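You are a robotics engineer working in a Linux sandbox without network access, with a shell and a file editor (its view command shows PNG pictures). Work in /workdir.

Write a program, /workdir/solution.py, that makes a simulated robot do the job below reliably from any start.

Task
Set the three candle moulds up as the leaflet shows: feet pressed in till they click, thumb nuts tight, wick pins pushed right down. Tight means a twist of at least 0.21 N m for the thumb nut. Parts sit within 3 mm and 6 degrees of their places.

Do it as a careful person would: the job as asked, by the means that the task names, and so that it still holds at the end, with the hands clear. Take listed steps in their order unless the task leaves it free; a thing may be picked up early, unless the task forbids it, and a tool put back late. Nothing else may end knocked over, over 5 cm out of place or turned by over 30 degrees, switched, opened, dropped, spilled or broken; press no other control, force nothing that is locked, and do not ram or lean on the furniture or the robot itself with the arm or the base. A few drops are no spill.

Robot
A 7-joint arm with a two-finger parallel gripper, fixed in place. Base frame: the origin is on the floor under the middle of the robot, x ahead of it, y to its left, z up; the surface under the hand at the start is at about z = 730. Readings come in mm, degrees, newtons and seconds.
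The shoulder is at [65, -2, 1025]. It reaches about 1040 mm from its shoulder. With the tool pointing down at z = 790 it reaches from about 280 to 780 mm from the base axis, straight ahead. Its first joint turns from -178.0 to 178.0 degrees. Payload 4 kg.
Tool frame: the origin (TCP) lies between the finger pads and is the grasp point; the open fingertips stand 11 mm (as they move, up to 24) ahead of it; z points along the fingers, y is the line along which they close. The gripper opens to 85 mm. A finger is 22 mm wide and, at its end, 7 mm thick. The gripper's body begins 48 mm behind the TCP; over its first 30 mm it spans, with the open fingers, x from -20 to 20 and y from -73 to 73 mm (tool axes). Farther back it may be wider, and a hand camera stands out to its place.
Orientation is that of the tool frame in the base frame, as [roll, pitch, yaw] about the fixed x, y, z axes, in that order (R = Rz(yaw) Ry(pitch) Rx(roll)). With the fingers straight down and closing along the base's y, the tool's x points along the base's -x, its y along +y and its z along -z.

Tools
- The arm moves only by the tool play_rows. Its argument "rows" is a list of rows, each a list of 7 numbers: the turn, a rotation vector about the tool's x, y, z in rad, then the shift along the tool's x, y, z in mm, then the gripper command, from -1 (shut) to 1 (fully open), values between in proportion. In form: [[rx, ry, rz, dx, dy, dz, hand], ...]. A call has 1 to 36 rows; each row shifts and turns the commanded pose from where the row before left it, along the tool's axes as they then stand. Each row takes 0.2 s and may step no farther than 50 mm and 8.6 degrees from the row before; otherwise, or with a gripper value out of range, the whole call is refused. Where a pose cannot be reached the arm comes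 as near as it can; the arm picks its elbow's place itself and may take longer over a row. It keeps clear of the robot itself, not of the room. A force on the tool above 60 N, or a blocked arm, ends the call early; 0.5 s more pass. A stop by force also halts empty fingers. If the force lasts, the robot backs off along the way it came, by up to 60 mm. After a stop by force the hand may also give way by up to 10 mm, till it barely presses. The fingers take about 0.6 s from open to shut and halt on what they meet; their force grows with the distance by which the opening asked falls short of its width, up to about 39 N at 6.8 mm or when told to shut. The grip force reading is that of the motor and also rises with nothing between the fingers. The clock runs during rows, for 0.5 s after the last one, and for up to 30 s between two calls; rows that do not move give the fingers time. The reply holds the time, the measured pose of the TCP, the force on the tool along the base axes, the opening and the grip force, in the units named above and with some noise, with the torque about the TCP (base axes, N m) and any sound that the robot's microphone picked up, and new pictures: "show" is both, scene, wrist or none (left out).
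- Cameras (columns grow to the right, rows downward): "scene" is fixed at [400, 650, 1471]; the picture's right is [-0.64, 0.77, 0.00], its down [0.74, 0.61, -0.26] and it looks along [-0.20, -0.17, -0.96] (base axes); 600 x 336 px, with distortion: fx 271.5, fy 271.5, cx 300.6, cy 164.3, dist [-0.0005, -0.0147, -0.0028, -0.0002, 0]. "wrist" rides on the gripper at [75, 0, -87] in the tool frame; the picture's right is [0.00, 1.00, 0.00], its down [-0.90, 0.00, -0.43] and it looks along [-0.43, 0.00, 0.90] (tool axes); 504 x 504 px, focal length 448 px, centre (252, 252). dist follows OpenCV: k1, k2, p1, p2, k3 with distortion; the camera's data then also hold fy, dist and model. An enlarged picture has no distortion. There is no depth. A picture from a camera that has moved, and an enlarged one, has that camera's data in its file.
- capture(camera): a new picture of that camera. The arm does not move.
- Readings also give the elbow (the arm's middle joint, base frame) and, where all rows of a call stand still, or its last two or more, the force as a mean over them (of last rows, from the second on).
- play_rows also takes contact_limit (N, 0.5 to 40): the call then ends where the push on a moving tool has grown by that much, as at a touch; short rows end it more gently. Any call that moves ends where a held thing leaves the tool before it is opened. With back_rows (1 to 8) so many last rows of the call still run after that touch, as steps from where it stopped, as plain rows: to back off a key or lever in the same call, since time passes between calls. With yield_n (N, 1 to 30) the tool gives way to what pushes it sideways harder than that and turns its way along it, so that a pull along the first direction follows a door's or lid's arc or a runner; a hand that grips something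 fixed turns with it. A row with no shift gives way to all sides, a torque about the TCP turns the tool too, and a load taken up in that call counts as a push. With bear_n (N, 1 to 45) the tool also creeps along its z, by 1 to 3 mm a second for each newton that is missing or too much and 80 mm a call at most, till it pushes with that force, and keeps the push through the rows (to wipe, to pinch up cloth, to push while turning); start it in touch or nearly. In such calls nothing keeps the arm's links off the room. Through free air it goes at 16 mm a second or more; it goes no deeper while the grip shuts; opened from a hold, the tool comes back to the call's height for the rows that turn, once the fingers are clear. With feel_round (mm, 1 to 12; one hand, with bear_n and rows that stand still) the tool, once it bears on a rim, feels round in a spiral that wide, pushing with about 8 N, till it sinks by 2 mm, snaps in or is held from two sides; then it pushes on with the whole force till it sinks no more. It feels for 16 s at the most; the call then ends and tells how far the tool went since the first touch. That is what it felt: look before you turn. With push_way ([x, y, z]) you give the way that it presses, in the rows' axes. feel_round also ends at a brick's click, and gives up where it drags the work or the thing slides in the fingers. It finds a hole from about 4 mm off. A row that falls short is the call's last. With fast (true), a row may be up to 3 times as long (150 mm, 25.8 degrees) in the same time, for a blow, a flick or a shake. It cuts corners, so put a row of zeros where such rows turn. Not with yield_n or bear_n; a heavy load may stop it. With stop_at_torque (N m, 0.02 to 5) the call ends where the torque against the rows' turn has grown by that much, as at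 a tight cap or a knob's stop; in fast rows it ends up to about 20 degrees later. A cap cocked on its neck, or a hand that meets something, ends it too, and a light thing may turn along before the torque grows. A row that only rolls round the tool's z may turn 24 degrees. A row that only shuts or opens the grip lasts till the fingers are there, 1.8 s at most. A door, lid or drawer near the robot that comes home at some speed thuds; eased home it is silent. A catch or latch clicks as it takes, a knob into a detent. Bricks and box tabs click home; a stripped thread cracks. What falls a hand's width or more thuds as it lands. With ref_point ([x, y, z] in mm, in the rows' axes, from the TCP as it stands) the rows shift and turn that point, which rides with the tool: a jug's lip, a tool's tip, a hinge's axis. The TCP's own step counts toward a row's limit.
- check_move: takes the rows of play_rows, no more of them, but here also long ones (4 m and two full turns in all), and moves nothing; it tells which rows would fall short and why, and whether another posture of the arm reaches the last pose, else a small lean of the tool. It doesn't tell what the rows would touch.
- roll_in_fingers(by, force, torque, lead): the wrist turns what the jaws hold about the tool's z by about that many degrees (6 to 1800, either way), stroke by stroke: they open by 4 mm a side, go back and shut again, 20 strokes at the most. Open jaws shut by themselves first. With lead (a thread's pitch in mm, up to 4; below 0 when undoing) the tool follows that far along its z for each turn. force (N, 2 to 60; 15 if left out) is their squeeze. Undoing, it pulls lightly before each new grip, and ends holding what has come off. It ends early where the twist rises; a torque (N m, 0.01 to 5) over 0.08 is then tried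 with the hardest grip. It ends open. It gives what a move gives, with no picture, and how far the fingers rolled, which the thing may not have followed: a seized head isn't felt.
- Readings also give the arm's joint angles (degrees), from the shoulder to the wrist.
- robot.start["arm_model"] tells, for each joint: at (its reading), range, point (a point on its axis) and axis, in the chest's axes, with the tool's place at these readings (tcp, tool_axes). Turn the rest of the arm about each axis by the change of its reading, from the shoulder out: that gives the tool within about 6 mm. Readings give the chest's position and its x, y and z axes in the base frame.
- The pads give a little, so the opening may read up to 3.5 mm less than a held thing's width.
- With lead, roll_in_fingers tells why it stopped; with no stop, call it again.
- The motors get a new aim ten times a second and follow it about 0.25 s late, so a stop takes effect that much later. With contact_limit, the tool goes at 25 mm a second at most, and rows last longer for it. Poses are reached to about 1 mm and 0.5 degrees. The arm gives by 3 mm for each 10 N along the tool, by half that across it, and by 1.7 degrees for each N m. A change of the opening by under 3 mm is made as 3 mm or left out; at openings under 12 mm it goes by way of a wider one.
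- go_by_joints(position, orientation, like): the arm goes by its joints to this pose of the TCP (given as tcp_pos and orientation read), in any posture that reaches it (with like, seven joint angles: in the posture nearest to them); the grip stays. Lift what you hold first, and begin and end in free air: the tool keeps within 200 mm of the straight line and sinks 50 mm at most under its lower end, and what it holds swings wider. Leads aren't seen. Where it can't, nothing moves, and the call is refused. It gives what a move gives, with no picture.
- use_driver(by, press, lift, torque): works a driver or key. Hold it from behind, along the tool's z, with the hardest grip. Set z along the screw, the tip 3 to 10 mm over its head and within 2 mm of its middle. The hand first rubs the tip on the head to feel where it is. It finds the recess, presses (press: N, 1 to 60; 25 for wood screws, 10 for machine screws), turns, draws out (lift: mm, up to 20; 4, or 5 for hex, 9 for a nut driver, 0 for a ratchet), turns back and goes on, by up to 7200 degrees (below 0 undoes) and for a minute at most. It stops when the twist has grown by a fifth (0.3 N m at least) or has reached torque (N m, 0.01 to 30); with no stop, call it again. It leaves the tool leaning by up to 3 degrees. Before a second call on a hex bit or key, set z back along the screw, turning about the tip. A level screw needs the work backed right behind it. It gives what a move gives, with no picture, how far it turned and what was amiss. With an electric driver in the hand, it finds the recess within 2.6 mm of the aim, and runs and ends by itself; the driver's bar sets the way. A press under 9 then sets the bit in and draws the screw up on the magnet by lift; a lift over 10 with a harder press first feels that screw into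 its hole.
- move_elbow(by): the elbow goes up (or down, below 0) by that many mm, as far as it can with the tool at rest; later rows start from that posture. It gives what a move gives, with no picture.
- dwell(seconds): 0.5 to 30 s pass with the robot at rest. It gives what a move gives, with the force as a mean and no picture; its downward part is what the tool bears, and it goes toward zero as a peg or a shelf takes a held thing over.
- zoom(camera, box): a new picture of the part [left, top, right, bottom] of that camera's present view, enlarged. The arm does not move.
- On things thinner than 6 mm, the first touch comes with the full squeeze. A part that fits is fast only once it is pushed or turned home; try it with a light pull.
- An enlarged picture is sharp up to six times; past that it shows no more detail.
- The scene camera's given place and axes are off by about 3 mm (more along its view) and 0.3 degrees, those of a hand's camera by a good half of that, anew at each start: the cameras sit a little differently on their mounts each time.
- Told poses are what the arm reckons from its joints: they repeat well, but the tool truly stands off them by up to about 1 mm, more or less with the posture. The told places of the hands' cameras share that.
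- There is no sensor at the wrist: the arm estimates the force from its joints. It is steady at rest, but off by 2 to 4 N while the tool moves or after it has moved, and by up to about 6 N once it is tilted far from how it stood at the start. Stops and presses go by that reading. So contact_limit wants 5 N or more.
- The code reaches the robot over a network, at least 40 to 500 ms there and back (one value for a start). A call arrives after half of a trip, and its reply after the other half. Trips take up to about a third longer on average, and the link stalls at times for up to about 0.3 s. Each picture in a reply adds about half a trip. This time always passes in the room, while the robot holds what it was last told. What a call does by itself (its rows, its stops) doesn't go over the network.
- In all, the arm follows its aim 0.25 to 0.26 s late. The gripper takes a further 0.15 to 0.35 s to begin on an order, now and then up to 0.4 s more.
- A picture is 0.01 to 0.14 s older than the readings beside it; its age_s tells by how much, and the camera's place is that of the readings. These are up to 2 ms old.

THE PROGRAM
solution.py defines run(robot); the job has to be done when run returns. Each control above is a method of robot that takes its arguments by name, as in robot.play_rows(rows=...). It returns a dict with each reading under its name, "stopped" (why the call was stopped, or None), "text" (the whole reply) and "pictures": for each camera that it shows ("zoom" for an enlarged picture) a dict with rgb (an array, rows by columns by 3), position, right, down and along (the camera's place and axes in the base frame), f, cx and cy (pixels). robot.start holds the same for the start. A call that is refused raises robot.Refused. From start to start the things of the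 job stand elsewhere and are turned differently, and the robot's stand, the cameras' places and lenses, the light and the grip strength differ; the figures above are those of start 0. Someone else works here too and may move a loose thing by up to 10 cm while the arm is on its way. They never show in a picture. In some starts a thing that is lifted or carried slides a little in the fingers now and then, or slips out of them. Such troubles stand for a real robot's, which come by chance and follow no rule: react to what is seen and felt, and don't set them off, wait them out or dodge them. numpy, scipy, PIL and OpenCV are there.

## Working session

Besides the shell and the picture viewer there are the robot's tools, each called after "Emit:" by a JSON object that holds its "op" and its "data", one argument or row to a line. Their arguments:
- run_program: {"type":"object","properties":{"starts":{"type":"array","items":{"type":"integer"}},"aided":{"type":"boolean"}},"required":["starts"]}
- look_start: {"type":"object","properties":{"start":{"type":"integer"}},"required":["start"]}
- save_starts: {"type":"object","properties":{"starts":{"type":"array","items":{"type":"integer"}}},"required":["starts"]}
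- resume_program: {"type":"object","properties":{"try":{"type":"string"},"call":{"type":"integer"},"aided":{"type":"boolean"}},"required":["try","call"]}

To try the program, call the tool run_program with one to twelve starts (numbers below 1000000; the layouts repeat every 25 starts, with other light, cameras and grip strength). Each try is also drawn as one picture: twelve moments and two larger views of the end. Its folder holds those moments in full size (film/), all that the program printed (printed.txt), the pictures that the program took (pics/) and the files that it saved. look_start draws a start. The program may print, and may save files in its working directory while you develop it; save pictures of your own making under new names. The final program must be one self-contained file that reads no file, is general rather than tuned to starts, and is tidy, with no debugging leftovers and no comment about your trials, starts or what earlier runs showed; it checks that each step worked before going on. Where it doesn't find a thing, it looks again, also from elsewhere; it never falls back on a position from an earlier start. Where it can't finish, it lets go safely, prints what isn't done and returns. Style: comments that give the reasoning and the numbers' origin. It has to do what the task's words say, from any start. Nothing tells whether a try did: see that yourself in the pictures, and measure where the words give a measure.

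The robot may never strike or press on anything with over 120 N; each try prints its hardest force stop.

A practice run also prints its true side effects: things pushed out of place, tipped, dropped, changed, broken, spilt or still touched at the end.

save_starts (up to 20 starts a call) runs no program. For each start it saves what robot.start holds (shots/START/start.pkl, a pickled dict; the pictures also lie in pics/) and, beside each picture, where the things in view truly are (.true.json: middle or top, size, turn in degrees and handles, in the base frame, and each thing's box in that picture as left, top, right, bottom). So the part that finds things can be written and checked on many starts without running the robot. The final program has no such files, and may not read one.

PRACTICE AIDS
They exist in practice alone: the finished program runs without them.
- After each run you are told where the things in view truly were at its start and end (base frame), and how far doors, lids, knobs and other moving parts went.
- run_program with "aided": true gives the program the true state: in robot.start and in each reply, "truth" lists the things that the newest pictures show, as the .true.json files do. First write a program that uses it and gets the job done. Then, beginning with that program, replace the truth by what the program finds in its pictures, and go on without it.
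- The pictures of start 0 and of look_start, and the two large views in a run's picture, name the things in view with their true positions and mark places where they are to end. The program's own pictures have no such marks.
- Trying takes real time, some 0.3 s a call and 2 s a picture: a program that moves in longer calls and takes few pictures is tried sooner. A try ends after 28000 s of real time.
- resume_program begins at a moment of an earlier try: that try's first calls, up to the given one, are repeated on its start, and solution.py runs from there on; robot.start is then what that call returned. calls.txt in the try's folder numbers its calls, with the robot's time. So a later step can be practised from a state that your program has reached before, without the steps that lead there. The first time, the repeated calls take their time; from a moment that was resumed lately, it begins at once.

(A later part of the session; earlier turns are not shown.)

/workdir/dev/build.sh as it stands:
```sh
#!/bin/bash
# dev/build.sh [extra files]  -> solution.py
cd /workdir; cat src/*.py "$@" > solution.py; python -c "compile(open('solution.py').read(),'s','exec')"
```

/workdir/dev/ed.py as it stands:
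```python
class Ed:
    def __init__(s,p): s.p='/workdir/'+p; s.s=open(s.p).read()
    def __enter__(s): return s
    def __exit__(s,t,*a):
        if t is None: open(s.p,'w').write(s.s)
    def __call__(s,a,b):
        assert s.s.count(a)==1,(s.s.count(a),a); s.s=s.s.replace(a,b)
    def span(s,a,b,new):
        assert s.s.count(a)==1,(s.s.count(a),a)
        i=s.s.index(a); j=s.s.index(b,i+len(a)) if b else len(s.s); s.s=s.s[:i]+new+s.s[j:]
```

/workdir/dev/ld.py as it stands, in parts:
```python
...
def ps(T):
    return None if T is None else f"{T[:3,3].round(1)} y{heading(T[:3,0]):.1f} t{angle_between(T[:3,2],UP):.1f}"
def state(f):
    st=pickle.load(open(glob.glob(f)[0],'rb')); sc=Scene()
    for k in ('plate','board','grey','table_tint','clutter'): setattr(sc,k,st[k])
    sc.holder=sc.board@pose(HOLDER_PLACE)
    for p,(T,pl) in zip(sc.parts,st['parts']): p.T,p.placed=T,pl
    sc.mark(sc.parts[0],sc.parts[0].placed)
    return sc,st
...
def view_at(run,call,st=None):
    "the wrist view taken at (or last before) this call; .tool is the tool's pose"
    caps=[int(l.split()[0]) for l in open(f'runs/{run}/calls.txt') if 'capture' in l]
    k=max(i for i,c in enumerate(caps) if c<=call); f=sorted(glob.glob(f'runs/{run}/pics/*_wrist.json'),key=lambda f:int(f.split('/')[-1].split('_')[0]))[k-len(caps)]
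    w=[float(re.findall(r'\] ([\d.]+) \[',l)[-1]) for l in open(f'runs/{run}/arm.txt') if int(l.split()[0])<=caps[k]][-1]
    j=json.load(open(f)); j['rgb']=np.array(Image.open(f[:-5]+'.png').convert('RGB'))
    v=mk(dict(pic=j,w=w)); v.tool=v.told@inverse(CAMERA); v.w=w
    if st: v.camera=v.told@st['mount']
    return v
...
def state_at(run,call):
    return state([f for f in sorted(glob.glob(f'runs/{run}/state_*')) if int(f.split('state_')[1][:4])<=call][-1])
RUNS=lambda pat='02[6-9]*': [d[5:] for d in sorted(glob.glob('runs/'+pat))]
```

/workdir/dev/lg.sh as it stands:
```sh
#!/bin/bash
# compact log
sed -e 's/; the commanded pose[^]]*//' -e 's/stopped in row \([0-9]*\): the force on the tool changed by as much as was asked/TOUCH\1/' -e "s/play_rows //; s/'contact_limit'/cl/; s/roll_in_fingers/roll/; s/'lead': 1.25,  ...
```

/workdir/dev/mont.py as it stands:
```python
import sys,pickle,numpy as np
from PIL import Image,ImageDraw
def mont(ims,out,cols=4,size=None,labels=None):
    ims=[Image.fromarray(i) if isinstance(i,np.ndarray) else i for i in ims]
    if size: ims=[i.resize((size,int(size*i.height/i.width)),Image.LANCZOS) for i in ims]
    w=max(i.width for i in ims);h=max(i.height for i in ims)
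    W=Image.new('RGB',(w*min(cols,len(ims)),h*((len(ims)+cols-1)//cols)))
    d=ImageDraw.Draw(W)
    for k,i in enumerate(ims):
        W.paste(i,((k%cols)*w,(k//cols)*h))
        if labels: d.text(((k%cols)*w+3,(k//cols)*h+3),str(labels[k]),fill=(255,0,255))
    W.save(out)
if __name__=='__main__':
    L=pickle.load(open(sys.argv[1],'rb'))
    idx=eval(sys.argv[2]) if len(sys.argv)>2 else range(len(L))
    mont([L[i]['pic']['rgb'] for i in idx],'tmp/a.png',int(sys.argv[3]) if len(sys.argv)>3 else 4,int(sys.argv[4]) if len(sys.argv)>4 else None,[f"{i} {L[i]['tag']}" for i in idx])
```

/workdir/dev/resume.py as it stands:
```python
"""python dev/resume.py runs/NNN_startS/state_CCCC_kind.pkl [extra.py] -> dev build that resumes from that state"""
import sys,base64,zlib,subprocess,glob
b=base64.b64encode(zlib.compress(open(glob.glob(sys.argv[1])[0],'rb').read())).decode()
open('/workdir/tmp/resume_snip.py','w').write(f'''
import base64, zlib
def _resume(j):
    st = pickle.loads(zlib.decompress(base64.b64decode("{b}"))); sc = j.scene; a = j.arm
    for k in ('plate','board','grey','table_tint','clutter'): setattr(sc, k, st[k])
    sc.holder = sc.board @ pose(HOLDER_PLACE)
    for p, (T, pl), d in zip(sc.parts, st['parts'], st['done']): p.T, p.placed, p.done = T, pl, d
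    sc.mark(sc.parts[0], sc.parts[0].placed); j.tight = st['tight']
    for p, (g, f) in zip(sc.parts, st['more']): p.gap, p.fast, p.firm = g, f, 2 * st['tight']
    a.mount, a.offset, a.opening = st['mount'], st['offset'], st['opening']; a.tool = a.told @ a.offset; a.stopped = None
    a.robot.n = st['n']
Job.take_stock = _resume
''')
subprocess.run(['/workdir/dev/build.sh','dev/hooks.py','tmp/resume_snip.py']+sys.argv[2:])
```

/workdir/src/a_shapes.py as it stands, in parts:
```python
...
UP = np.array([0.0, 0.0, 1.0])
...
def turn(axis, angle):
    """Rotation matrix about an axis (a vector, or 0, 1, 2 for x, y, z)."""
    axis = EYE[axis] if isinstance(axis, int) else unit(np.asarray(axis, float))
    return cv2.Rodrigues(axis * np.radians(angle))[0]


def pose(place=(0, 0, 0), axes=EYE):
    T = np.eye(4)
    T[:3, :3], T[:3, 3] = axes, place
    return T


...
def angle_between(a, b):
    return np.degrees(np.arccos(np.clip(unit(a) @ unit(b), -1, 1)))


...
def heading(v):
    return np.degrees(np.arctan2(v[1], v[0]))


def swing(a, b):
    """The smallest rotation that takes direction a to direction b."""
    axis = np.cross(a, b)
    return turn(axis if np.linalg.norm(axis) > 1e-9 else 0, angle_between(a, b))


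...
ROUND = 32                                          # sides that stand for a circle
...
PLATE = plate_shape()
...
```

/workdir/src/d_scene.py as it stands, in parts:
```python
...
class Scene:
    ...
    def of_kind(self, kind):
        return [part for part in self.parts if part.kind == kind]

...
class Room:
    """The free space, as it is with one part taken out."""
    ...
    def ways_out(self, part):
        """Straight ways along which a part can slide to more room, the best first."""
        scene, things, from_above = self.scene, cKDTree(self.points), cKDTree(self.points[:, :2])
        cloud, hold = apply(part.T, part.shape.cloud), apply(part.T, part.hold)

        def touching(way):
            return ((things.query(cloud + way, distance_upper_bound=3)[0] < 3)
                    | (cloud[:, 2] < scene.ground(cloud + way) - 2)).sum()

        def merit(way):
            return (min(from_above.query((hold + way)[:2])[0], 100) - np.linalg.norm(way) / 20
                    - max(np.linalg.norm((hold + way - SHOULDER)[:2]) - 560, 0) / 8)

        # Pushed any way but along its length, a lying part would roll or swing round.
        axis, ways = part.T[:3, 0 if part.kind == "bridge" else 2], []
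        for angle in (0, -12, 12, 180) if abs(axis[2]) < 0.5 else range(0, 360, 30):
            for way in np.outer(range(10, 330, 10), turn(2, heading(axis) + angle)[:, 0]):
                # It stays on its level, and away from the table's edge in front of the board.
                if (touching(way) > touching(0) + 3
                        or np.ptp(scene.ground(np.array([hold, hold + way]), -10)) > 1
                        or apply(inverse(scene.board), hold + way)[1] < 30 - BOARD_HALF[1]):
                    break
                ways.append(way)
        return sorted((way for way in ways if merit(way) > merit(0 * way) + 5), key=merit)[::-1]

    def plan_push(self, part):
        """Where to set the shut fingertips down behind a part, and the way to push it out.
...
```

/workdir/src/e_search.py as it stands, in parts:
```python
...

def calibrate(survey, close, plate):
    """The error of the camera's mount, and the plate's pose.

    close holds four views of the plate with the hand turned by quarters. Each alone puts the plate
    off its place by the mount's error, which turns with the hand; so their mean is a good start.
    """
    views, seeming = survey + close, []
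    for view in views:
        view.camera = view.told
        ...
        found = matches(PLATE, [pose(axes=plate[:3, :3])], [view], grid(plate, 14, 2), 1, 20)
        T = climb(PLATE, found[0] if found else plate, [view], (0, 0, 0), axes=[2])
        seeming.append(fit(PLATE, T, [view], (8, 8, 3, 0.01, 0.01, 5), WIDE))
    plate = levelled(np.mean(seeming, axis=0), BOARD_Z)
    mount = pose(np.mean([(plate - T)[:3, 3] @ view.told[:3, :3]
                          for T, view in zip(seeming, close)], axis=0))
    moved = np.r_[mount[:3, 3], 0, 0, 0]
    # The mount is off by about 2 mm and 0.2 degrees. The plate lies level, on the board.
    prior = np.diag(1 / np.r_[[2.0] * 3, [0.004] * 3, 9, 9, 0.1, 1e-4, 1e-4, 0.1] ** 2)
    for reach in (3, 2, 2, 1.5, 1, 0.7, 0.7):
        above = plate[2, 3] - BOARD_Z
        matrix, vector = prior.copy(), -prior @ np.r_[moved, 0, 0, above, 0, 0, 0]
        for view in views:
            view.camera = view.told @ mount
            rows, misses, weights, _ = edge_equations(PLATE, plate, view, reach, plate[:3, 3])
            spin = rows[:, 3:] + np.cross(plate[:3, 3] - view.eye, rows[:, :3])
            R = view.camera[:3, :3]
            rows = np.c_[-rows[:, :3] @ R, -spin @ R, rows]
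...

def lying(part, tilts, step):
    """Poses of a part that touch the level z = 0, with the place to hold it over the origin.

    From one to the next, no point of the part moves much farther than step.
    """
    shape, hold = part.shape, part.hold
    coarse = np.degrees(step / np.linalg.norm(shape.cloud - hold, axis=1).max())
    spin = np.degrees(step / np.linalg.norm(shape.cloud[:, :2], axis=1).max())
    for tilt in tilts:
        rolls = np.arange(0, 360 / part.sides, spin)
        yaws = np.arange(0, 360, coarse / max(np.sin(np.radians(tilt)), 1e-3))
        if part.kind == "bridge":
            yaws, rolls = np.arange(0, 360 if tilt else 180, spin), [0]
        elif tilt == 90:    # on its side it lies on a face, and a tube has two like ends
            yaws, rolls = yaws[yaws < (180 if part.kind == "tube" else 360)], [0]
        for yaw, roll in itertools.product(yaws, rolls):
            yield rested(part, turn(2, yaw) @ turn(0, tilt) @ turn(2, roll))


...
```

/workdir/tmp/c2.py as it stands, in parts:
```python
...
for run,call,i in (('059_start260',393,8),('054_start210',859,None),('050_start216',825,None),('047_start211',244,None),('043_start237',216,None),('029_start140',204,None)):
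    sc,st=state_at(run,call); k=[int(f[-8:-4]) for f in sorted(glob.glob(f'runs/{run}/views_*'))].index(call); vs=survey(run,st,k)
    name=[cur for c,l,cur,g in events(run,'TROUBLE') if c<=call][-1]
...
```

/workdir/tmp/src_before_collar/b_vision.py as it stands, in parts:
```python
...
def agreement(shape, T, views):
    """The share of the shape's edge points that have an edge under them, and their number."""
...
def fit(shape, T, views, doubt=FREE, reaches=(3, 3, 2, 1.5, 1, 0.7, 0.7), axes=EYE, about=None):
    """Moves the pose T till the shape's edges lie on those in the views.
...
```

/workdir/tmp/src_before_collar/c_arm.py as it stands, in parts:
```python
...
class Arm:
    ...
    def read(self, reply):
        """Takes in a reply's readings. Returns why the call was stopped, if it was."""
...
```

```bash
cd /workdir && dev/lg.sh 063_start509 200 | head -50
```

```text
 471 0 == thumb nut None real 0s
 487 1179 find thumb nut 8 [(0.58, [399, 381, 755], 89), (0.4, [554, 289, 747], 0), (0.4, [555, 291, 755], 132), (0.39, [554, 290, 754], 165)] 7s 
 491 1194 find thumb nut 2 [(0.53, [399, 381, 754], 91), (0.53, [399, 381, 754], 91), (0.35, [394, 378, 751], 21), (0.35, [394, 378, 751], 21)] 2s [v1, v2]
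 495 1203 find thumb nut 2 [(0.39, [554, 291, 747], 0), (0.37, [554, 290, 747], 0), (0.37, [554, 290, 747], 0), (0.37, [562, 319, 747], 0)] 2s [v3, v4]
 499 1211 find thumb nut 2 [] 0s [v5, v6]
 503 1219 find thumb nut 2 [(0.28, [687, 714, 746], 98), (0.27, [697, 709, 740], 20), (0.24, [652, 737, 738], 0), (0.24, [718, 740, 739], 18)] 4s [v7, v8]
 507 1233 find thumb nut 2 [(0.27, [666, 119, 740], 17), (0.27, [688, 124, 738], 0), (0.27, [669, 99, 738], 0), (0.27, [669, 99, 738], 0)] 2s [v9, v10]
 511 1242 find thumb nut 2 [(0.17, [475, 215, 747], 0), (0.16, [475, 215, 747], 0), (0.15, [473, 242, 893], 90), (0.14, [478, 216, 749], 17)] 2s [v11, v12]
 511 1242 !! TROUBLE Cornered(there is no room to take the thumb nut) choose:1745 < take:1754 < install:1943 < finish:2088 < attend_to:2072
 516 1280 find thumb nut 2 [(0.53, [400, 381, 754], 92), (0.51, [540, 435, 758], 66), (0.51, [540, 435, 758], 66), (0.5, [540, 435, 759], 66)] 6s [v13, v14]
 516 1280 !! TROUBLE Cornered(there is no room to take the thumb nut) choose:1745 < take:1754 < install:1943 < finish:2088 < attend_to:2072
 521 1318 find thumb nut 2 [(0.61, [540, 438, 758], 70), (0.58, [399, 381, 754], 90), (0.58, [399, 381, 754], 90), (0.56, [399, 381, 754], 92)] 6s [v15, v16]
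 521 1318 !! TROUBLE Cornered(there is no room to take the thumb nut) choose:1745 < take:1754 < install:1943 < finish:2088 < attend_to:2072
 538 1374 find thumb nut 8 [(0.57, [398, 381, 754], 89), (0.37, [566, 397, 754], 95), (0.34, [569, 316, 748], 96), (0.33, [559, 816, 740], 16)] 6s 
 542 1388 find thumb nut 2 [(0.57, [399, 381, 754], 91), (0.57, [399, 381, 754], 91), (0.29, [397, 380, 757], 133), (0.29, [397, 380, 757], 133)] 2s [v17, v18]
 546 1398 find thumb nut 2 [(0.4, [559, 346, 747], 0), (0.35, [559, 346, 749], 17), (0.35, [559, 346, 749], 17), (0.29, [559, 348, 747], 0)] 1s [v19, v20]
 550 1406 find thumb nut 2 [(0.46, [555, 288, 747], 0), (0.42, [555, 288, 747], 0), (0.42, [555, 288, 747], 0), (0.42, [560, 358, 747], 0)] 6s [v21, v22]
 554 1420 find thumb nut 2 [(0.33, [557, 814, 738], 0), (0.25, [554, 767, 740], 17), (0.23, [539, 858, 738], 0), (0.23, [583, 829, 748], 110)] 4s [v23, v24]
 558 1433 find thumb nut 2 [(0.22, [422, 350, 856], 0), (0.22, [424, 351, 857], 17), (0.2, [423, 350, 856], 0), (0.17, [416, 360, 862], 86)] 1s [v25, v26]
 562 1442 find thumb nut 2 [(0.28, [691, 104, 740], 18), (0.27, [670, 99, 738], 0), (0.27, [670, 99, 738], 0), (0.27, [670, 99, 738], 0)] 3s [v27, v28]
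 562 1442 !! TROUBLE Cornered(there is no room to take the thumb nut) choose:1745 < take:1754 < install:1943 < finish:2088 < attend_to:2072
 567 1481 find thumb nut 2 [(0.53, [399, 381, 754], 92), (0.52, [399, 381, 754], 91), (0.52, [399, 381, 754], 91), (0.48, [539, 421, 759], 70)] 5s [v29, v30]
 567 1481 !! TROUBLE Cornered(there is no room to take the thumb nut) choose:1745 < take:1754 < install:1943 < finish:2088 < attend_to:2072
 572 1519 find thumb nut 2 [(0.55, [399, 381, 754], 92), (0.53, [539, 430, 760], 69), (0.52, [540, 429, 760], 67), (0.48, [539, 427, 761], 70)] 5s [v31, v32]
 572 1519 == thumb nut [406. 385.4 754.5] y120.9 t91.7 real 451s
 572 1519 !! TROUBLE Cornered(there is no room to take the thumb nut) choose:1745 < take:1754 < install:1943 < finish:2088 < attend_to:2072
 589 1579 find thumb nut 8 [(0.46, [556, 289, 747], 0), (0.41, [554, 291, 756], 131), (0.37, [398, 381, 755], 89), (0.37, [555, 290, 749], 17)] 7s 
 593 1594 find thumb nut 2 [(0.43, [554, 291, 747], 180), (0.43, [558, 290, 747], 180), (0.43, [558, 290, 747], 180), (0.43, [558, 290, 747], 180)] 4s [v33, v34]
 597 1604 find thumb nut 2 [(0.32, [399, 381, 754], 91), (0.32, [399, 381, 754], 91), (0.21, [397, 379, 751], 10), (0.21, [397, 379, 751], 10)] 3s [v35, v36]
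 601 1615 find thumb nut 2 [(0.26, [672, 97, 738], 0), (0.25, [671, 98, 738], 0), (0.25, [670, 96, 739], 19), (0.24, [672, 123, 740], 18)] 3s [v37, v38]
 605 1625 find thumb nut 2 [(0.16, [452, 269, 887], 0), (0.13, [449, 274, 870], 0), (0.13, [452, 271, 886], 0), (0.12, [449, 265, 889], 17)] 2s [v39, v40]
 609 1634 find thumb nut 2 [(0.2, [443, 487, 870], 0), (0.18, [442, 487, 872], 21), (-0.01, [447, 485, 876], 87), (-0.1, [448, 483, 877], 67)] 1s [v41, v42]
 613 1642 find thumb nut 2 [(0.19, [446, 267, 887], 0), (0.19, [448, 247, 871], 6), (0.19, [448, 247, 871], 6), (0.18, [473, 215, 747], 0)] 3s [v43, v44]
 629 1675 find thumb nut 8 [(0.51, [398, 381, 755], 89), (0.36, [560, 347, 747], 0), (0.34, [444, 366, 845], 18), (0.33, [452, 364, 860], 85)] 6s 
 633 1688 find thumb nut 2 [(0.54, [399, 381, 754], 91), (0.54, [399, 381, 754], 91), (0.35, [394, 378, 749], 16), (0.35, [394, 378, 749], 16)] 2s [v45, v46]
 637 1698 find thumb nut 2 [(0.35, [561, 328, 747], 0), (0.29, [551, 350, 765], 9), (0.29, [551, 350, 765], 9), (0.25, [560, 352, 747], 0)] 3s [v47, v48]
 641 1707 find thumb nut 2 [(0.34, [399, 381, 750], 43), (0.34, [399, 381, 750], 43), (0.33, [398, 381, 749], 16), (0.33, [398, 381, 749], 16)] 2s [v49, v50]
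 645 1718 find thumb nut 2 [(0.28, [557, 815, 740], 19), (0.25, [557, 814, 738], 0), (0.23, [592, 855, 740], 17), (0.23, [553, 865, 741], 17)] 4s [v51, v52]
 649 1731 find thumb nut 2 [(0.35, [545, 373, 761], 79), (0.35, [545, 373, 761], 79), (0.31, [562, 353, 747], 0), (0.3, [562, 354, 747], 0)] 3s [v53, v54]
 653 1742 find thumb nut 2 [(0.31, [670, 124, 738], 0), (0.29, [691, 103, 740], 17), (0.26, [692, 103, 738], 0), (0.23, [668, 100, 740], 17)] 3s [v55, v56]
 653 1742 !! TROUBLE Cornered(there is no room to take the thumb nut) choose:1745 < take:1754 < install:1943 < finish:2088 < attend_to:2072
 658 1780 find thumb nut 2 [(0.54, [399, 381, 755], 91), (0.53, [541, 434, 757], 65), (0.5, [540, 435, 758], 66), (0.47, [537, 304, 793], 82)] 6s [v57, v58]
 658 1780 grasp (0.0, 82.5, 2.0, 6.0, 0.0) staged lean 24
 661 1805 gate thumb nut 0.57 moved [-1.3 -0.4 -0.1] tilt 89.9 v59
 661 1805 !! TROUBLE Cornered(there is no room to take the thumb nut) choose:1745 < take:1754 < install:1943 < finish:2088 < attend_to:2072
 667 1850 find thumb nut 2 [(0.62, [399, 381, 754], 90), (0.4, [536, 302, 795], 81), (0.4, [401, 378, 753], 91), (0.4, [401, 378, 753], 91)] 4s [v60, v61]
 667 1850 !! TROUBLE Cornered(there is no room to take the thumb nut) choose:1745 < take:1754 < install:1943 < finish:2088 < attend_to:2072
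 684 1910 find thumb nut 8 [(0.46, [554, 294, 747], 21), (0.46, [555, 291, 755], 135), (0.4, [398, 381, 755], 89), (0.35, [480, 437, 862], 120)] 7s 
 688 1925 find thumb nut 2 [(0.43, [561, 324, 744], 4), (0.41, [560, 324, 747], 0), (0.37, [561, 288, 747], 0), (0.37, [561, 288, 747], 0)] 3s [v62, v63]
 692 1934 find thumb nut 2 [(0.31, [399, 381, 754], 91), (0.31, [399, 381, 754], 91), (0.16, [431, 370, 870], 0), (0.14, [397, 380, 758], 137)] 2s [v64, v65]
```

```bash
cd /workdir && python - <<'E'
import sys; sys.path.insert(0,'dev')
from ed import Ed
with Ed('src/d_scene.py') as r:
    r("""        # Pushed any way but along its length, a lying part would roll or swing round.
        axis, ways = part.T[:3, 0 if part.kind == "bridge" else 2], []
        for angle in (0, -12, 12, 180) if abs(axis[2]) < 0.5 else range(0, 360, 30):
""","""        # Pushed any way but along its axis, a round or long part that lies would roll or swing.
        axis, ways = part.T[:3, 0 if part.kind == "bridge" else 2], []
        unruly = abs(axis[2]) < 0.5 and (part.sides == ROUND or part.kind in ("tube", "bridge"))
        for angle in (0, -12, 12, 180) if unruly else range(0, 360, 15):
""")
E
cat > tmp/r4.py <<'E'
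exec(open('dev/ld.py').read())
sc,st=state_at('063_start509',572)
part=sc.of_kind('nut')[1]; print(ps(part.T))
room=Room(sc,part)
W=room.ways_out(part); print(len(W),np.round(W[:5]))
t=time.time()
try:
    T,way=room.plan_push(part); print(ps(T),way, angle_between(T[:3,2],-UP))
except Trouble as e: print(e)
print(time.time()-t)
E
python tmp/r4.py
```

```text
[449.4 246.8 862.6] y146.8 t0.0
8 [[ 29.   8.   0.]
 [-30.   0.   0.]
 [-29.   8.   0.]
 [ 26.  15.   0.]
 [-26.  15.   0.]]
the thumb nut can't be pushed out
62.96619248390198
```

```bash
cd /workdir && sed -i "s/of_kind('nut')\[1\]/of_kind('nut')[0]/" tmp/r4.py && python tmp/r4.py
```

```text
[406.  385.4 754.5] y120.9 t91.7
206 [[-77. -22.   0.]
 [-80.  -1.   0.]
 [-78.  19.   0.]
 [-87. -25.   0.]
 [-90.  -2.   0.]]
[388.4 345.1 769.5] y-179.0 t172.0 [ -3.68 219.97   0.  ] 7.999999999999981
205.42283630371094
```

```bash
cd /workdir && python - <<'E'
import sys; sys.path.insert(0,'dev')
from ed import Ed
with Ed('src/d_scene.py') as r:
    r.span("""        # Pushed any way but along its axis""","""                # It stays on its level""","""        # Pushed any way but along its axis, a round or long part that lies would roll or swing.
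        axis, ways = part.T[:3, 0 if part.kind == "bridge" else 2], []
        unruly = abs(axis[2]) < 0.5 and (part.sides == ROUND or part.kind in ("tube", "bridge"))
        for angle in (heading(axis) + np.array([0, -12, 12, 180]) if unruly else
                      heading(scene.plate[:3, 0]) + np.arange(0, 360, 30)):
            for way in np.outer(range(10, 330, 10), turn(2, angle)[:, 0]):
""")
E
python tmp/r4.py; python dev/resume.py runs/061_start509/state_0471_nut.pkl
```

```text
[406.  385.4 754.5] y120.9 t91.7
112 [[-80.   0.   0.]
 [-78. -45.   0.]
 [-90.   0.   0.]
 [-78.  45.   0.]
 [-87. -50.   0.]]
[387.8 417.3 769.5] y180.0 t172.0 [  -0.23 -240.      0.  ] 7.999999999999981
103.98417949676514
```

Emit:
{"op": "resume_program", "data": {
  "try": "061_start509",
  "call": 471,
  "aided": true
}}

```text
start 509: the program ran to its end; ended at 2303 s after 436 calls; force stops 0; side effects: none; picture: runs/064_start509/film.png
truly, at the start (base frame, mm): square mould tube middle [568.0, 227.0, 779.0], turned -36.0 degrees; wick pin middle [554.0, 430.0, 799.0], turned -90.0 degrees; round mould tube middle [305.0, 35.0, 753.0], turned 0.0 degrees; wick pin middle [554.0, 371.0, 799.0], turned -90.0 degrees; six-sided mould tube middle [437.0, 182.0, 779.0], turned 18.0 degrees; wick pin middle [554.0, 309.0, 799.0], turned -90.0 degrees; wick bridge middle [348.0, 370.0, 746.0], turned -90.0 degrees; square mould foot middle [442.0, 559.0, 753.0], turned -114.0 degrees; round mould foot middle [447.0, 642.0, 753.0], turned -8.0 degrees; six-sided mould foot middle [274.0, 419.0, 753.0], turned 99.0 degrees; thumb nut middle [253.0, 523.0, 747.0], turned 4.0 degrees; thumb nut middle [279.0, 324.0, 747.0], turned 11.0 degrees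; mould base plate middle [450.0, 370.0, 809.0], turned -90.0 degrees; candle mould board middle [420.0, 370.0, 754.0], turned -90.0 degrees
truly, at the end (base frame, mm): square mould tube middle [450.0, 445.0, 808.0], turned 90.0 degrees; wick pin middle [449.0, 370.0, 822.0], turned -89.0 degrees; round mould tube middle [450.0, 369.0, 808.0], turned -172.0 degrees; wick pin middle [451.0, 446.0, 822.0], turned -88.0 degrees; six-sided mould tube middle [450.0, 294.0, 808.0], turned 30.0 degrees; wick pin middle [449.0, 295.0, 822.0], turned 18.0 degrees; wick bridge middle [450.0, 370.0, 855.0], turned -90.0 degrees; square mould foot middle [451.0, 445.0, 765.0], turned 90.0 degrees; round mould foot middle [450.0, 370.0, 765.0], turned 26.0 degrees; six-sided mould foot middle [450.0, 295.0, 765.0], turned 30.0 degrees; thumb nut middle [450.0, 246.0, 870.0], turned 17.0 degrees; thumb nut middle [451.0, 494.0, 870.0], turned 84.0 degrees; mould base plate middle [450.0, 370.0, 809.0], turned -90.0 degrees; candle mould board middle [420.0, 370.0, 754.0], turned -90.0 degrees; candle mould leaflet middle [733.0, 375.0, 863.0], turned -91.0 degrees; candle tin lid middle [680.0, 110.0, 737.0], turned -90.0 degrees
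Trouble: there is no room to take the thumb nut.
Trouble: there is no room to take the thumb nut.
Trouble: there is no room to take the thumb nut.
The moulds are set up.
```

```bash
cd /workdir && dev/lg.sh 064_start509 170 | head -50
```

```text
 471 0 == thumb nut None real 0s
 487 1179 find thumb nut 8 [(0.58, [399, 381, 754], 89), (0.49, [561, 292, 747], 180), (0.41, [394, 378, 751], 23), (0.41, [394, 378, 752], 23)] 8s 
 491 1195 find thumb nut 2 [(0.53, [399, 381, 754], 92), (0.53, [399, 381, 754], 92), (0.3, [397, 380, 755], 135), (0.3, [397, 380, 755], 135)] 2s [v1, v2]
 495 1204 find thumb nut 2 [(0.4, [555, 290, 755], 164), (0.4, [555, 290, 755], 164), (0.4, [555, 290, 755], 164), (0.38, [554, 289, 747], 0)] 4s [v3, v4]
 499 1214 find thumb nut 2 [(0.19, [448, 267, 889], 16), (0.18, [452, 270, 887], 0), (0.16, [441, 220, 749], 18), (0.12, [460, 217, 752], 77)] 2s [v5, v6]
 503 1224 find thumb nut 2 [(0.33, [680, 96, 738], 0), (0.28, [689, 123, 738], 0), (0.27, [666, 117, 740], 18), (0.25, [688, 100, 738], 19)] 2s [v7, v8]
 507 1233 find thumb nut 2 [(0.24, [474, 214, 747], 0), (0.21, [475, 218, 750], 25), (0.19, [476, 213, 747], 0), (0.15, [473, 216, 758], 84)] 2s [v9, v10]
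 511 1241 find thumb nut 2 [] 0s [v11, v12]
 511 1241 !! TROUBLE Cornered(there is no room to take the thumb nut) choose:1747 < take:1756 < install:1945 < finish:2090 < attend_to:2074
 526 1313 find thumb nut 2 [(0.54, [409, 217, 755], 88), (0.54, [409, 217, 755], 88), (0.33, [410, 217, 749], 27), (0.3, [410, 216, 754], 138)] 3s [v13, v14]
 542 1346 find thumb nut 8 [(0.57, [409, 218, 755], 89), (0.56, [409, 217, 755], 89), (0.42, [453, 324, 862], 96), (0.39, [455, 368, 851], 9)] 7s 
 546 1361 find thumb nut 2 [(0.49, [409, 217, 754], 88), (0.49, [409, 217, 754], 88), (0.49, [409, 217, 754], 88), (0.35, [413, 214, 747], 0)] 3s [v15, v16]
 550 1370 find thumb nut 2 [(0.52, [408, 218, 755], 93)] 0s [v17, v18]
 554 1379 find thumb nut 2 [(0.25, [558, 813, 738], 0), (0.24, [564, 810, 738], 0), (0.23, [589, 844, 743], 115), (0.22, [557, 812, 740], 15)] 4s [v19, v20]
 558 1392 find thumb nut 2 [(0.53, [410, 215, 750], 79), (0.49, [554, 294, 743], 25), (0.4, [564, 351, 747], 0), (0.39, [564, 351, 747], 0)] 3s [v21, v22]
 562 1404 find thumb nut 2 [(0.3, [666, 115, 739], 18), (0.28, [688, 123, 738], 0), (0.27, [664, 114, 738], 0), (0.26, [689, 101, 740], 19)] 2s [v23, v24]
 566 1413 find thumb nut 2 [(0.0, [409, 217, 755], 88)] 0s [v25, v26]
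 566 1413 !! TROUBLE Cornered(there is no room to take the thumb nut) choose:1747 < take:1756 < install:1945 < finish:2090 < attend_to:2074
 571 1452 find thumb nut 2 [(0.48, [409, 217, 753], 88), (0.48, [409, 217, 753], 88), (0.37, [412, 216, 755], 134), (0.37, [412, 216, 755], 134)] 4s [v27, v28]
 587 1485 find thumb nut 8 [(0.54, [409, 217, 753], 88), (0.52, [409, 217, 753], 89), (0.42, [556, 288, 747], 0), (0.39, [478, 438, 865], 120)] 7s 
 591 1501 find thumb nut 2 [(0.49, [409, 217, 754], 88), (0.49, [409, 217, 754], 88), (0.48, [409, 217, 754], 88), (0.35, [414, 214, 750], 17)] 2s [v29, v30]
 595 1510 find thumb nut 2 [(0.5, [410, 217, 753], 88), (0.43, [555, 289, 747], 0), (0.41, [554, 290, 755], 163), (0.41, [554, 290, 755], 163)] 4s [v31, v32]
 599 1520 find thumb nut 2 [(0.36, [446, 494, 856], 23), (0.16, [442, 486, 872], 14), (0.0, [409, 217, 753], 88), (-0.02, [444, 495, 856], 36)] 1s [v33, v34]
 603 1528 find thumb nut 2 [(0.43, [564, 356, 747], 0), (0.4, [563, 355, 747], 0), (0.27, [544, 362, 764], 81), (0.23, [562, 356, 749], 17)] 1s [v35, v36]
 607 1537 find thumb nut 2 [(0.27, [681, 126, 738], 0), (0.25, [665, 114, 740], 17), (0.24, [675, 97, 738], 0), (0.23, [694, 108, 738], 0)] 3s [v37, v38]
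 611 1546 find thumb nut 2 [(0.45, [409, 217, 753], 88), (0.24, [446, 216, 747], 0), (0.24, [449, 247, 871], 3), (0.2, [447, 216, 747], 0)] 2s [v39, v40]
 611 1546 !! TROUBLE Cornered(there is no room to take the thumb nut) choose:1747 < take:1756 < install:1945 < finish:2090 < attend_to:2074
 617 1592 * {cl: 5} [437.7, 203.6, 765.5] F [-2.0, 0.1, 2.2] w 0.0 [TOUCH7]
 638 1636 find thumb nut 8 [(0.81, [363, 241, 747], 0)] 1s 
 638 1636 grasp (0.0, -7.5, 0.0, 0.0, 0.0) direct lean 8
 641 1645 gate thumb nut 0.79 moved [ 0.6 -0.3 0. ] tilt 0.0 v41
 647 1655 took 29.0
 649 1659 held [ 0.89 131. ] slid [-0.1 0.2 -0.6] 0.7 [v42]
 653 1663 held [ 0.89 131. ] slid [-0. 0. 0.] 0.3 [v43]
 657 1668 glide miss [ 0.18 -0.36 1.5 ] 0.19
 658 1670 * {cl: 6} [448.0, 495.5, 896.6] F [-1.7, 0.1, 2.6] w 28.7 [TOUCH9]
 661 1673 inspect 8.1 0.82 [-0.4 -0.4 8.1] y120.4 t0.6 v44
 664 1681 inspect 8.01 0.85 [-0.7 0.5 8. ] y120.4 t0.3 v45
 668 1686 glide miss [-0.5 -0.38 -0.43] 0.62
 669 1747 * roll {by: 750.0, torque: 0.08, lead: 1.25} [450.2, 494.2, 896.6] F [-1.7, 0.0, 0.6] w 44.4 [fingers rolled: 750.0, strokes: 6]
 671 1750 turned 7 total 750 0.08 False
 674 1753 inspect 5.48 0.85 [-0.7 0.5 5.5] y90.1 t0.3 v46
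 678 1759 glide miss [-0.18 -0.29 0.17] 0.23
 679 1820 * roll {by: 750.0, torque: 0.08, lead: 1.25} [450.0, 493.7, 893.2] F [-0.8, 0.5, -0.4] w 44.4 [fingers rolled: 750.0, strokes: 6]
 681 1822 turned 7 total 1500 0.08 False
 684 1826 inspect 3.0 0.85 [-0.6 0.5 3. ] y60.0 t0.2 v47
 688 1832 glide miss [ 0.04 0.44 -0.08] 0.06
 689 1879 * roll {by: 602.4, torque: 0.08, lead: 1.25} [450.7, 494.0, 892.5] F [-1.7, 0.3, 1.1] w 44.4 [fingers rolled: 602.0, strokes: 5]
 691 1882 turned 7 total 2102 0.08 False
 694 1886 inspect 0.82 0.88 [-0.7 0.5 0.8] y177.6 t0.2 v48
```

```bash
cd /workdir && head -12 runs/061_start514/log.txt | cut -c1-160; ls runs/061_start514/views*; cat > tmp/r5.py <<'E'
exec(open('dev/ld.py').read())
def shares(run):
    f0=sorted(glob.glob(f'runs/{run}/state_*'))[0]; sc,st=state(f0)
    caps=[int(x.split()[0]) for x in open(f'runs/{run}/calls.txt') if 'capture' in x]
    out=[]
    for f in sorted(glob.glob(f'runs/{run}/views_*')):
        n=int(f[-8:-4])
        if n>st['n']: break
        k=caps.index(n); cs=caps[k-7:k+5]
        vs=[view_at(run,c,st) for c in cs]
        if vs[-1].tool[2,3]>940: continue
        r=[]
        for yaw in (0,180):
            m,P=calibrate(vs[:8],vs[8:],sc.plate@pose(axes=turn(2,yaw)))
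            r.append(round(float(agreement(PLATE,P,vs)[0]),2))
        out.append((r,m[:3,3].round(1)))
    return out
for run in sys.argv[1:]:
    try: print(run,shares(run),flush=True)
    except Exception as e: print(run,'err',e)
E
timeout 550 python tmp/r5.py 061_start514 $(cd runs; ls -d 061_start50* 058* | head -16)
```

```text
   3      6   flat 0.84 [448.8 372.1 739. ] y-89.4 t0.0
   5     11   flat 0.91 [448.  371.5 739. ] y-89.6 t0.0
  32     61   flat 0.94 [449.1 369.6 739. ] y-89.9 t0.0
  34     65   flat 0.92 [449.7 369.6 739. ] y-89.9 t0.0
  58    107   flat 0.55 [420.4 370.3 730. ] y-89.7 t0.0
  58    107   find round foot 8 [(0.76, [497, 629, 753], 0)] 2s 
  58    107   find wick pin 8 [(0.75, [553, 372, 799], 1)] 2s 
  58    107   find wick pin 8 [(0.67, [554, 309, 800], 1), (0.66, [554, 309, 800], 1), (0.57, [552, 430, 799], 0), (0.51, [568, 305, 792], 175)] 67s 
  58    107   find wick pin 8 [(0.67, [554, 309, 800], 1), (0.66, [554, 309, 800], 1), (0.57, [552, 430, 799], 0), (0.51, [568, 305, 792], 175)] 19s 
  58    107   find thumb nut 8 [(0.71, [241, 308, 740], 37)] 1s 
  58    107   find thumb nut 8 [(0.56, [266, 477, 747], 0), (0.55, [266, 477, 747], 0), (0.54, [266, 477, 747], 0), (0.53, [266, 477, 747], 0)] 6s 
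  58    107   find six-sided foot 8 [(0.76, [330, 563, 753], 0)] 1s 
runs/061_start514/views_0021.pkl
runs/061_start514/views_0050.pkl
061_start514 [([0.7, 0.43], array([2.5, 1.6, 0.2])), ([0.73, 0.51], array([ 2.4,  1.4, -0.2]))]
058_start250 [([0.85, 0.52], array([-1.1,  1.6, -0.2]))]
058_start253 [([0.85, 0.53], array([-1.2, -0.1,  0. ]))]
058_start254 [([0.86, 0.54], array([-1.1,  0.3, -1. ]))]
058_start256 [([0.86, 0.55], array([-0.8,  1.2, -3.7]))]
058_start258 [([0.87, 0.54], array([0.6, 1. , 3.7]))]
058_start260 [([0.88, 0.55], array([-0.6,  1.2,  0.5]))]
058_start262 [([0.87, 0.53], array([-0.3, -0.7, -3.5]))]
058_start264 [([0.86, 0.52], array([ 0.5,  3.5, -0.8]))]
058_start266 [([0.87, 0.55], array([-1.3, -0.4, -2. ]))]
058_start267 [([0.9, 0.56], array([-1.3, -0.5, -4.5]))]
058_start269 [([0.86, 0.53], array([-0.2, -0.1,  0.7]))]
058_start271 [([0.88, 0.54], array([-0.1, -0.7,  0.8]))]
061_start500 [([0.87, 0.52], array([-0.2, -0.1,  2.3]))]
061_start502 [([0.87, 0.52], array([-1.3,  0.2,  2.3]))]
061_start503 [([0.88, 0.54], array([-0.9,  0.4, -2.1]))]
061_start507 [([0.88, 0.54], array([-1.3,  0.4,  2.2]))]
```

```bash
cd /workdir && cat > tmp/r6.py <<'E'
exec(open('dev/ld.py').read())
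def get(run,idx=0):
    f0=sorted(glob.glob(f'runs/{run}/state_*'))[0]; sc,st=state(f0)
    caps=[int(x.split()[0]) for x in open(f'runs/{run}/calls.txt') if 'capture' in x]
    f=sorted(glob.glob(f'runs/{run}/views_*'))[idx]; n=int(f[-8:-4]); k=caps.index(n)
    return sc,st,[view_at(run,c,st) for c in caps[k-7:k+5]]
if __name__=='__main__':
  for run in sys.argv[1:]:
    sc,st,vs=get(run)
    m,P=calibrate(vs[:8],vs[8:],sc.plate)
    print(run,m[:3,3].round(2),np.degrees(cv2.Rodrigues(m[:3,:3])[0].ravel()).round(2),ps(P),vs[0].f,vs[0].centre)
    for v in vs:
        a=agreement(PLATE,P,[v]); A=fit(PLATE,P,[v],(8,8,3,.01,.01,5)); b=agreement(PLATE,A,[v])
        d=(A-P)[:3,3]
        print(np.round(a,2),np.round(b,2),d.round(2),(d@v.camera[:3,:3]).round(2),round(heading(A[:3,0])-heading(P[:3,0]),2))
E
python tmp/r6.py 061_start514 061_start500; cat runs/061_start514/pics/001_wrist.json | head -40 | tr -d '\n '
```

```text
061_start514 [2.92 0.71 0.43] [ 0.06 -0.16  0.28] [449.1 369.7 739. ] y-89.9 t0.0 448.4 [251.5 251.5]
[ 0.83 69.  ] [ 0.77 65.  ] [-0.2  -0.21 -1.46] [-0.11  0.44  1.42] -1.03
[  0.49 683.  ] [  0.85 685.  ] [0.96 0.55 0.66] [ 0.61 -0.91 -0.68] 0.08
[  0.34 438.  ] [  0.82 434.  ] [ 2.52  0.3  -0.18] [ 1.64 -1.95 -0.1 ] -0.2
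[ 0.31 70.  ] [ 0.94 67.  ] [ 1.81 -0.43 -0.66] [ 0.79 -1.79  0.29] 0.61
[ 0.48 52.  ] [ 0.8 50. ] [-2.13 -1.15 -0.92] [0.94 2.22 0.94] -0.14
[  0.81 595.  ] [  0.84 598.  ] [-0.65  0.2  -1.8 ] [-0.45  0.55  1.79] -0.07
[  0.76 670.  ] [  0.84 670.  ] [-0.82  0.25 -0.46] [-0.73  0.5   0.41] -0.02
[ 0.41 86.  ] [ 0.9 82. ] [ 0.14 -1.02 -2.46] [0.76 1.21 2.26] 0.78
[  0.8 692. ] [  0.91 693.  ] [ 0.55  0.04 -0.41] [0.06 0.32 0.61] 0.04
[  0.97 597.  ] [  0.96 597.  ] [-0.1   0.02 -0.07] [-0.1  -0.04  0.06] 0.02
[  0.77 689.  ] [  0.83 689.  ] [-0.05 -0.11 -0.5 ] [ 0.11 -0.17  0.47] -0.07
[  0.64 597.  ] [  0.95 596.  ] [-0.18 -0.64 -0.96] [ 0.16 -0.99  0.59] -0.01
061_start500 [-0.03 -0.28  2.37] [ 0.23 -0.03 -0.18] [448.7 319.8 738.9] y-90.0 t0.0 448.4 [251.5 251.5]
[ 0.68 68.  ] [ 0.85 59.  ] [ 2.09 -2.21 -0.19] [2.74 1.32 0.07] -0.45
[  0.83 678.  ] [  0.84 678.  ] [ 0.11  0.03 -0.23] [ 0.08 -0.09  0.23] -0.01
[  0.8 422. ] [  0.79 422.  ] [ 0.56  0.02 -0.84] [ 0.36 -0.56  0.76] -0.26
[ 0.77 98.  ] [ 0.89 99.  ] [ 1.24  1.35 -2.58] [-1.34 -1.77  2.26] -0.23
[ 0.89 45.  ] [ 0.82 45.  ] [-0.38 -0.13  0.01] [ 0.14  0.38 -0.01] 0.31
[  0.85 581.  ] [  0.85 581.  ] [-0.2   0.12 -0.5 ] [-0.18  0.16  0.49] -0.07
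[  0.83 730.  ] [  0.83 731.  ] [-0.14 -0.07 -0.54] [-0.03  0.2   0.52] -0.05
[  0.75 163.  ] [  0.88 161.  ] [ 0.56 -1.87 -4.77] [1.64 1.93 4.49] 0.76
[  0.87 687.  ] [  0.87 688.  ] [ 0.17  0.13 -0.11] [0.15 0.09 0.17] 0.01
[  0.98 596.  ] [  0.98 596.  ] [-0.16 -0.11 -0.39] [-0.14 -0.05  0.4 ] -0.0
[  0.86 685.  ] [  0.87 683.  ] [ 0.19 -0.11  0.28] [ 0.09 -0.06 -0.34] 0.01
[  0.99 611.  ] [  0.99 611.  ] [-0.01 -0.06 -0.04] [ 0.   -0.07  0.01] 0.02cat: runs/061_start514/pics/001_wrist.json: No such file or directory
```

```bash
cd /workdir && cat > tmp/r7.py <<'E'
__name__='x'; exec(open('tmp/r6.py').read())
import inspect
base_src=src[src.index('def calibrate('):src.index('def lying(')]
for run,idx in (('061_start514',0),('061_start514',1),('061_start500',0),('058_start250',0)):
  sc,st,vs=get(run,idx)
  for name,reps in (('base',[]),('more',[('(3, 2, 2, 1.5, 1, 0.7, 0.7)','(5,4,4,3,3,3,2,2,2,1.5,1.5,1,1,0.7,0.7)')]),
        ('more+loose',[('(3, 2, 2, 1.5, 1, 0.7, 0.7)','(5,4,4,3,3,3,2,2,2,1.5,1.5,1,1,0.7,0.7)'),('[0.004] * 3','[0.02] * 3'),('[2.0] * 3','[5.0] * 3')]),
        ('free plate',[('(3, 2, 2, 1.5, 1, 0.7, 0.7)','(5,4,4,3,3,3,2,2,2,1.5,1.5,1,1,0.7,0.7)'),('9, 9, 0.1, 1e-4, 1e-4, 0.1','9,9,5,.02,.02,.1')])):
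    s=base_src
    for a,b in reps: assert a in s; s=s.replace(a,b)
    exec(s)
    m,P=calibrate(vs[:8],vs[8:],sc.plate)
    print(run,idx,name,m[:3,3].round(2),np.degrees(cv2.Rodrigues(m[:3,:3])[0].ravel()).round(2),ps(P),np.round(agreement(PLATE,P,vs),2),[round(float(agreement(PLATE,P,[v])[0]),2) for v in vs],flush=True)
E
python tmp/r7.py
```

```text
061_start514 0 base [2.92 0.71 0.43] [ 0.06 -0.16  0.28] [449.1 369.7 739. ] y-89.9 t0.0 [   0.7 5238. ] [0.83, 0.49, 0.34, 0.31, 0.48, 0.81, 0.76, 0.41, 0.8, 0.97, 0.77, 0.64]
061_start514 0 more [3.09 0.42 0.58] [ 0.   -0.2   0.32] [449.1 369.8 739. ] y-89.9 t0.1 [   0.71 5257.  ] [0.72, 0.78, 0.4, 0.22, 0.63, 0.83, 0.6, 0.39, 0.79, 0.97, 0.75, 0.62]
061_start514 0 more+loose [3.13 0.39 0.61] [-0.   -0.21  0.32] [449.1 369.8 739. ] y-89.9 t0.1 [   0.72 5264.  ] [0.73, 0.79, 0.41, 0.23, 0.63, 0.83, 0.59, 0.39, 0.78, 0.97, 0.75, 0.62]
061_start514 0 free plate [ 3.37 -2.34  2.84] [-0.37 -0.25  0.22] [449.1 369.7 736.7] y-89.8 t0.4 [   0.72 5446.  ] [0.55, 0.77, 0.67, 0.11, 0.45, 0.77, 0.65, 0.54, 0.72, 0.97, 0.72, 0.67]
061_start514 1 base [3.14 0.72 0.38] [ 0.1  -0.23  0.3 ] [449.1 370.  739. ] y-89.9 t0.0 [   0.73 5300.  ] [0.82, 0.8, 0.81, 0.78, 0.6, 0.45, 0.32, 0.91, 0.87, 0.97, 0.78, 0.58]
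061_start514 1 more [3.2  0.62 0.43] [ 0.09 -0.24  0.3 ] [449.1 370.  738.9] y-89.9 t0.0 [   0.73 5302.  ] [0.75, 0.8, 0.79, 0.78, 0.6, 0.45, 0.36, 0.93, 0.87, 0.97, 0.78, 0.58]
061_start514 1 more+loose [3.23 0.62 0.43] [ 0.09 -0.25  0.3 ] [449.1 370.  738.9] y-89.9 t0.0 [   0.73 5302.  ] [0.74, 0.8, 0.79, 0.78, 0.5, 0.45, 0.36, 0.93, 0.87, 0.97, 0.77, 0.58]
061_start514 1 free plate [ 3.34 -2.05  2.68] [-0.26 -0.27  0.27] [449.1 370.1 736.5] y-89.9 t0.3 [   0.76 5434.  ] [0.92, 0.82, 0.8, 0.73, 0.12, 0.54, 0.43, 0.87, 0.86, 0.97, 0.8, 0.59]
061_start500 0 base [-0.03 -0.28  2.37] [ 0.23 -0.03 -0.18] [448.7 319.8 738.9] y-90.0 t0.0 [   0.87 5364.  ] [0.68, 0.83, 0.8, 0.77, 0.89, 0.85, 0.83, 0.75, 0.87, 0.98, 0.86, 0.99]
061_start500 0 more [-0.03 -0.27  2.37] [ 0.23 -0.02 -0.18] [448.7 319.8 738.9] y-90.0 t0.0 [   0.87 5365.  ] [0.68, 0.83, 0.8, 0.77, 0.89, 0.85, 0.83, 0.75, 0.87, 0.98, 0.86, 0.99]
061_start500 0 more+loose [-0.02 -0.27  2.37] [ 0.23 -0.03 -0.18] [448.7 319.8 738.9] y-90.0 t0.0 [   0.87 5364.  ] [0.68, 0.84, 0.8, 0.77, 0.89, 0.85, 0.83, 0.75, 0.87, 0.98, 0.86, 0.99]
061_start500 0 free plate [ 0.   -0.9   2.95] [ 0.15 -0.03 -0.18] [448.6 319.8 738.3] y-90.0 t0.1 [   0.86 5410.  ] [0.66, 0.84, 0.79, 0.76, 0.89, 0.84, 0.82, 0.78, 0.87, 0.97, 0.85, 0.98]
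058_start250 0 base [-1.03  1.3  -0.2 ] [-0.12  0.09 -0.01] [450.7 319.9 739. ] y-90.0 t0.0 [   0.85 5203.  ] [0.66, 0.84, 0.78, 0.88, 0.63, 0.83, 0.82, 0.43, 0.86, 0.98, 0.8, 0.96]
058_start250 0 more [-1.03  1.3  -0.2 ] [-0.12  0.09 -0.01] [450.7 319.9 739. ] y-90.0 t0.0 [   0.85 5203.  ] [0.66, 0.85, 0.78, 0.88, 0.63, 0.83, 0.82, 0.45, 0.86, 0.98, 0.8, 0.96]
058_start250 0 more+loose [-1.04  1.29 -0.2 ] [-0.12  0.09 -0.01] [450.7 319.9 739. ] y-90.0 t0.0 [   0.85 5203.  ] [0.66, 0.85, 0.78, 0.88, 0.63, 0.83, 0.82, 0.45, 0.86, 0.98, 0.8, 0.96]
058_start250 0 free plate [-1.03  1.08  0.01] [-0.14  0.09 -0.01] [450.7 319.9 738.8] y-90.0 t0.1 [   0.86 5221.  ] [0.67, 0.85, 0.79, 0.88, 0.63, 0.83, 0.82, 0.52, 0.86, 0.98, 0.8, 0.98]
```

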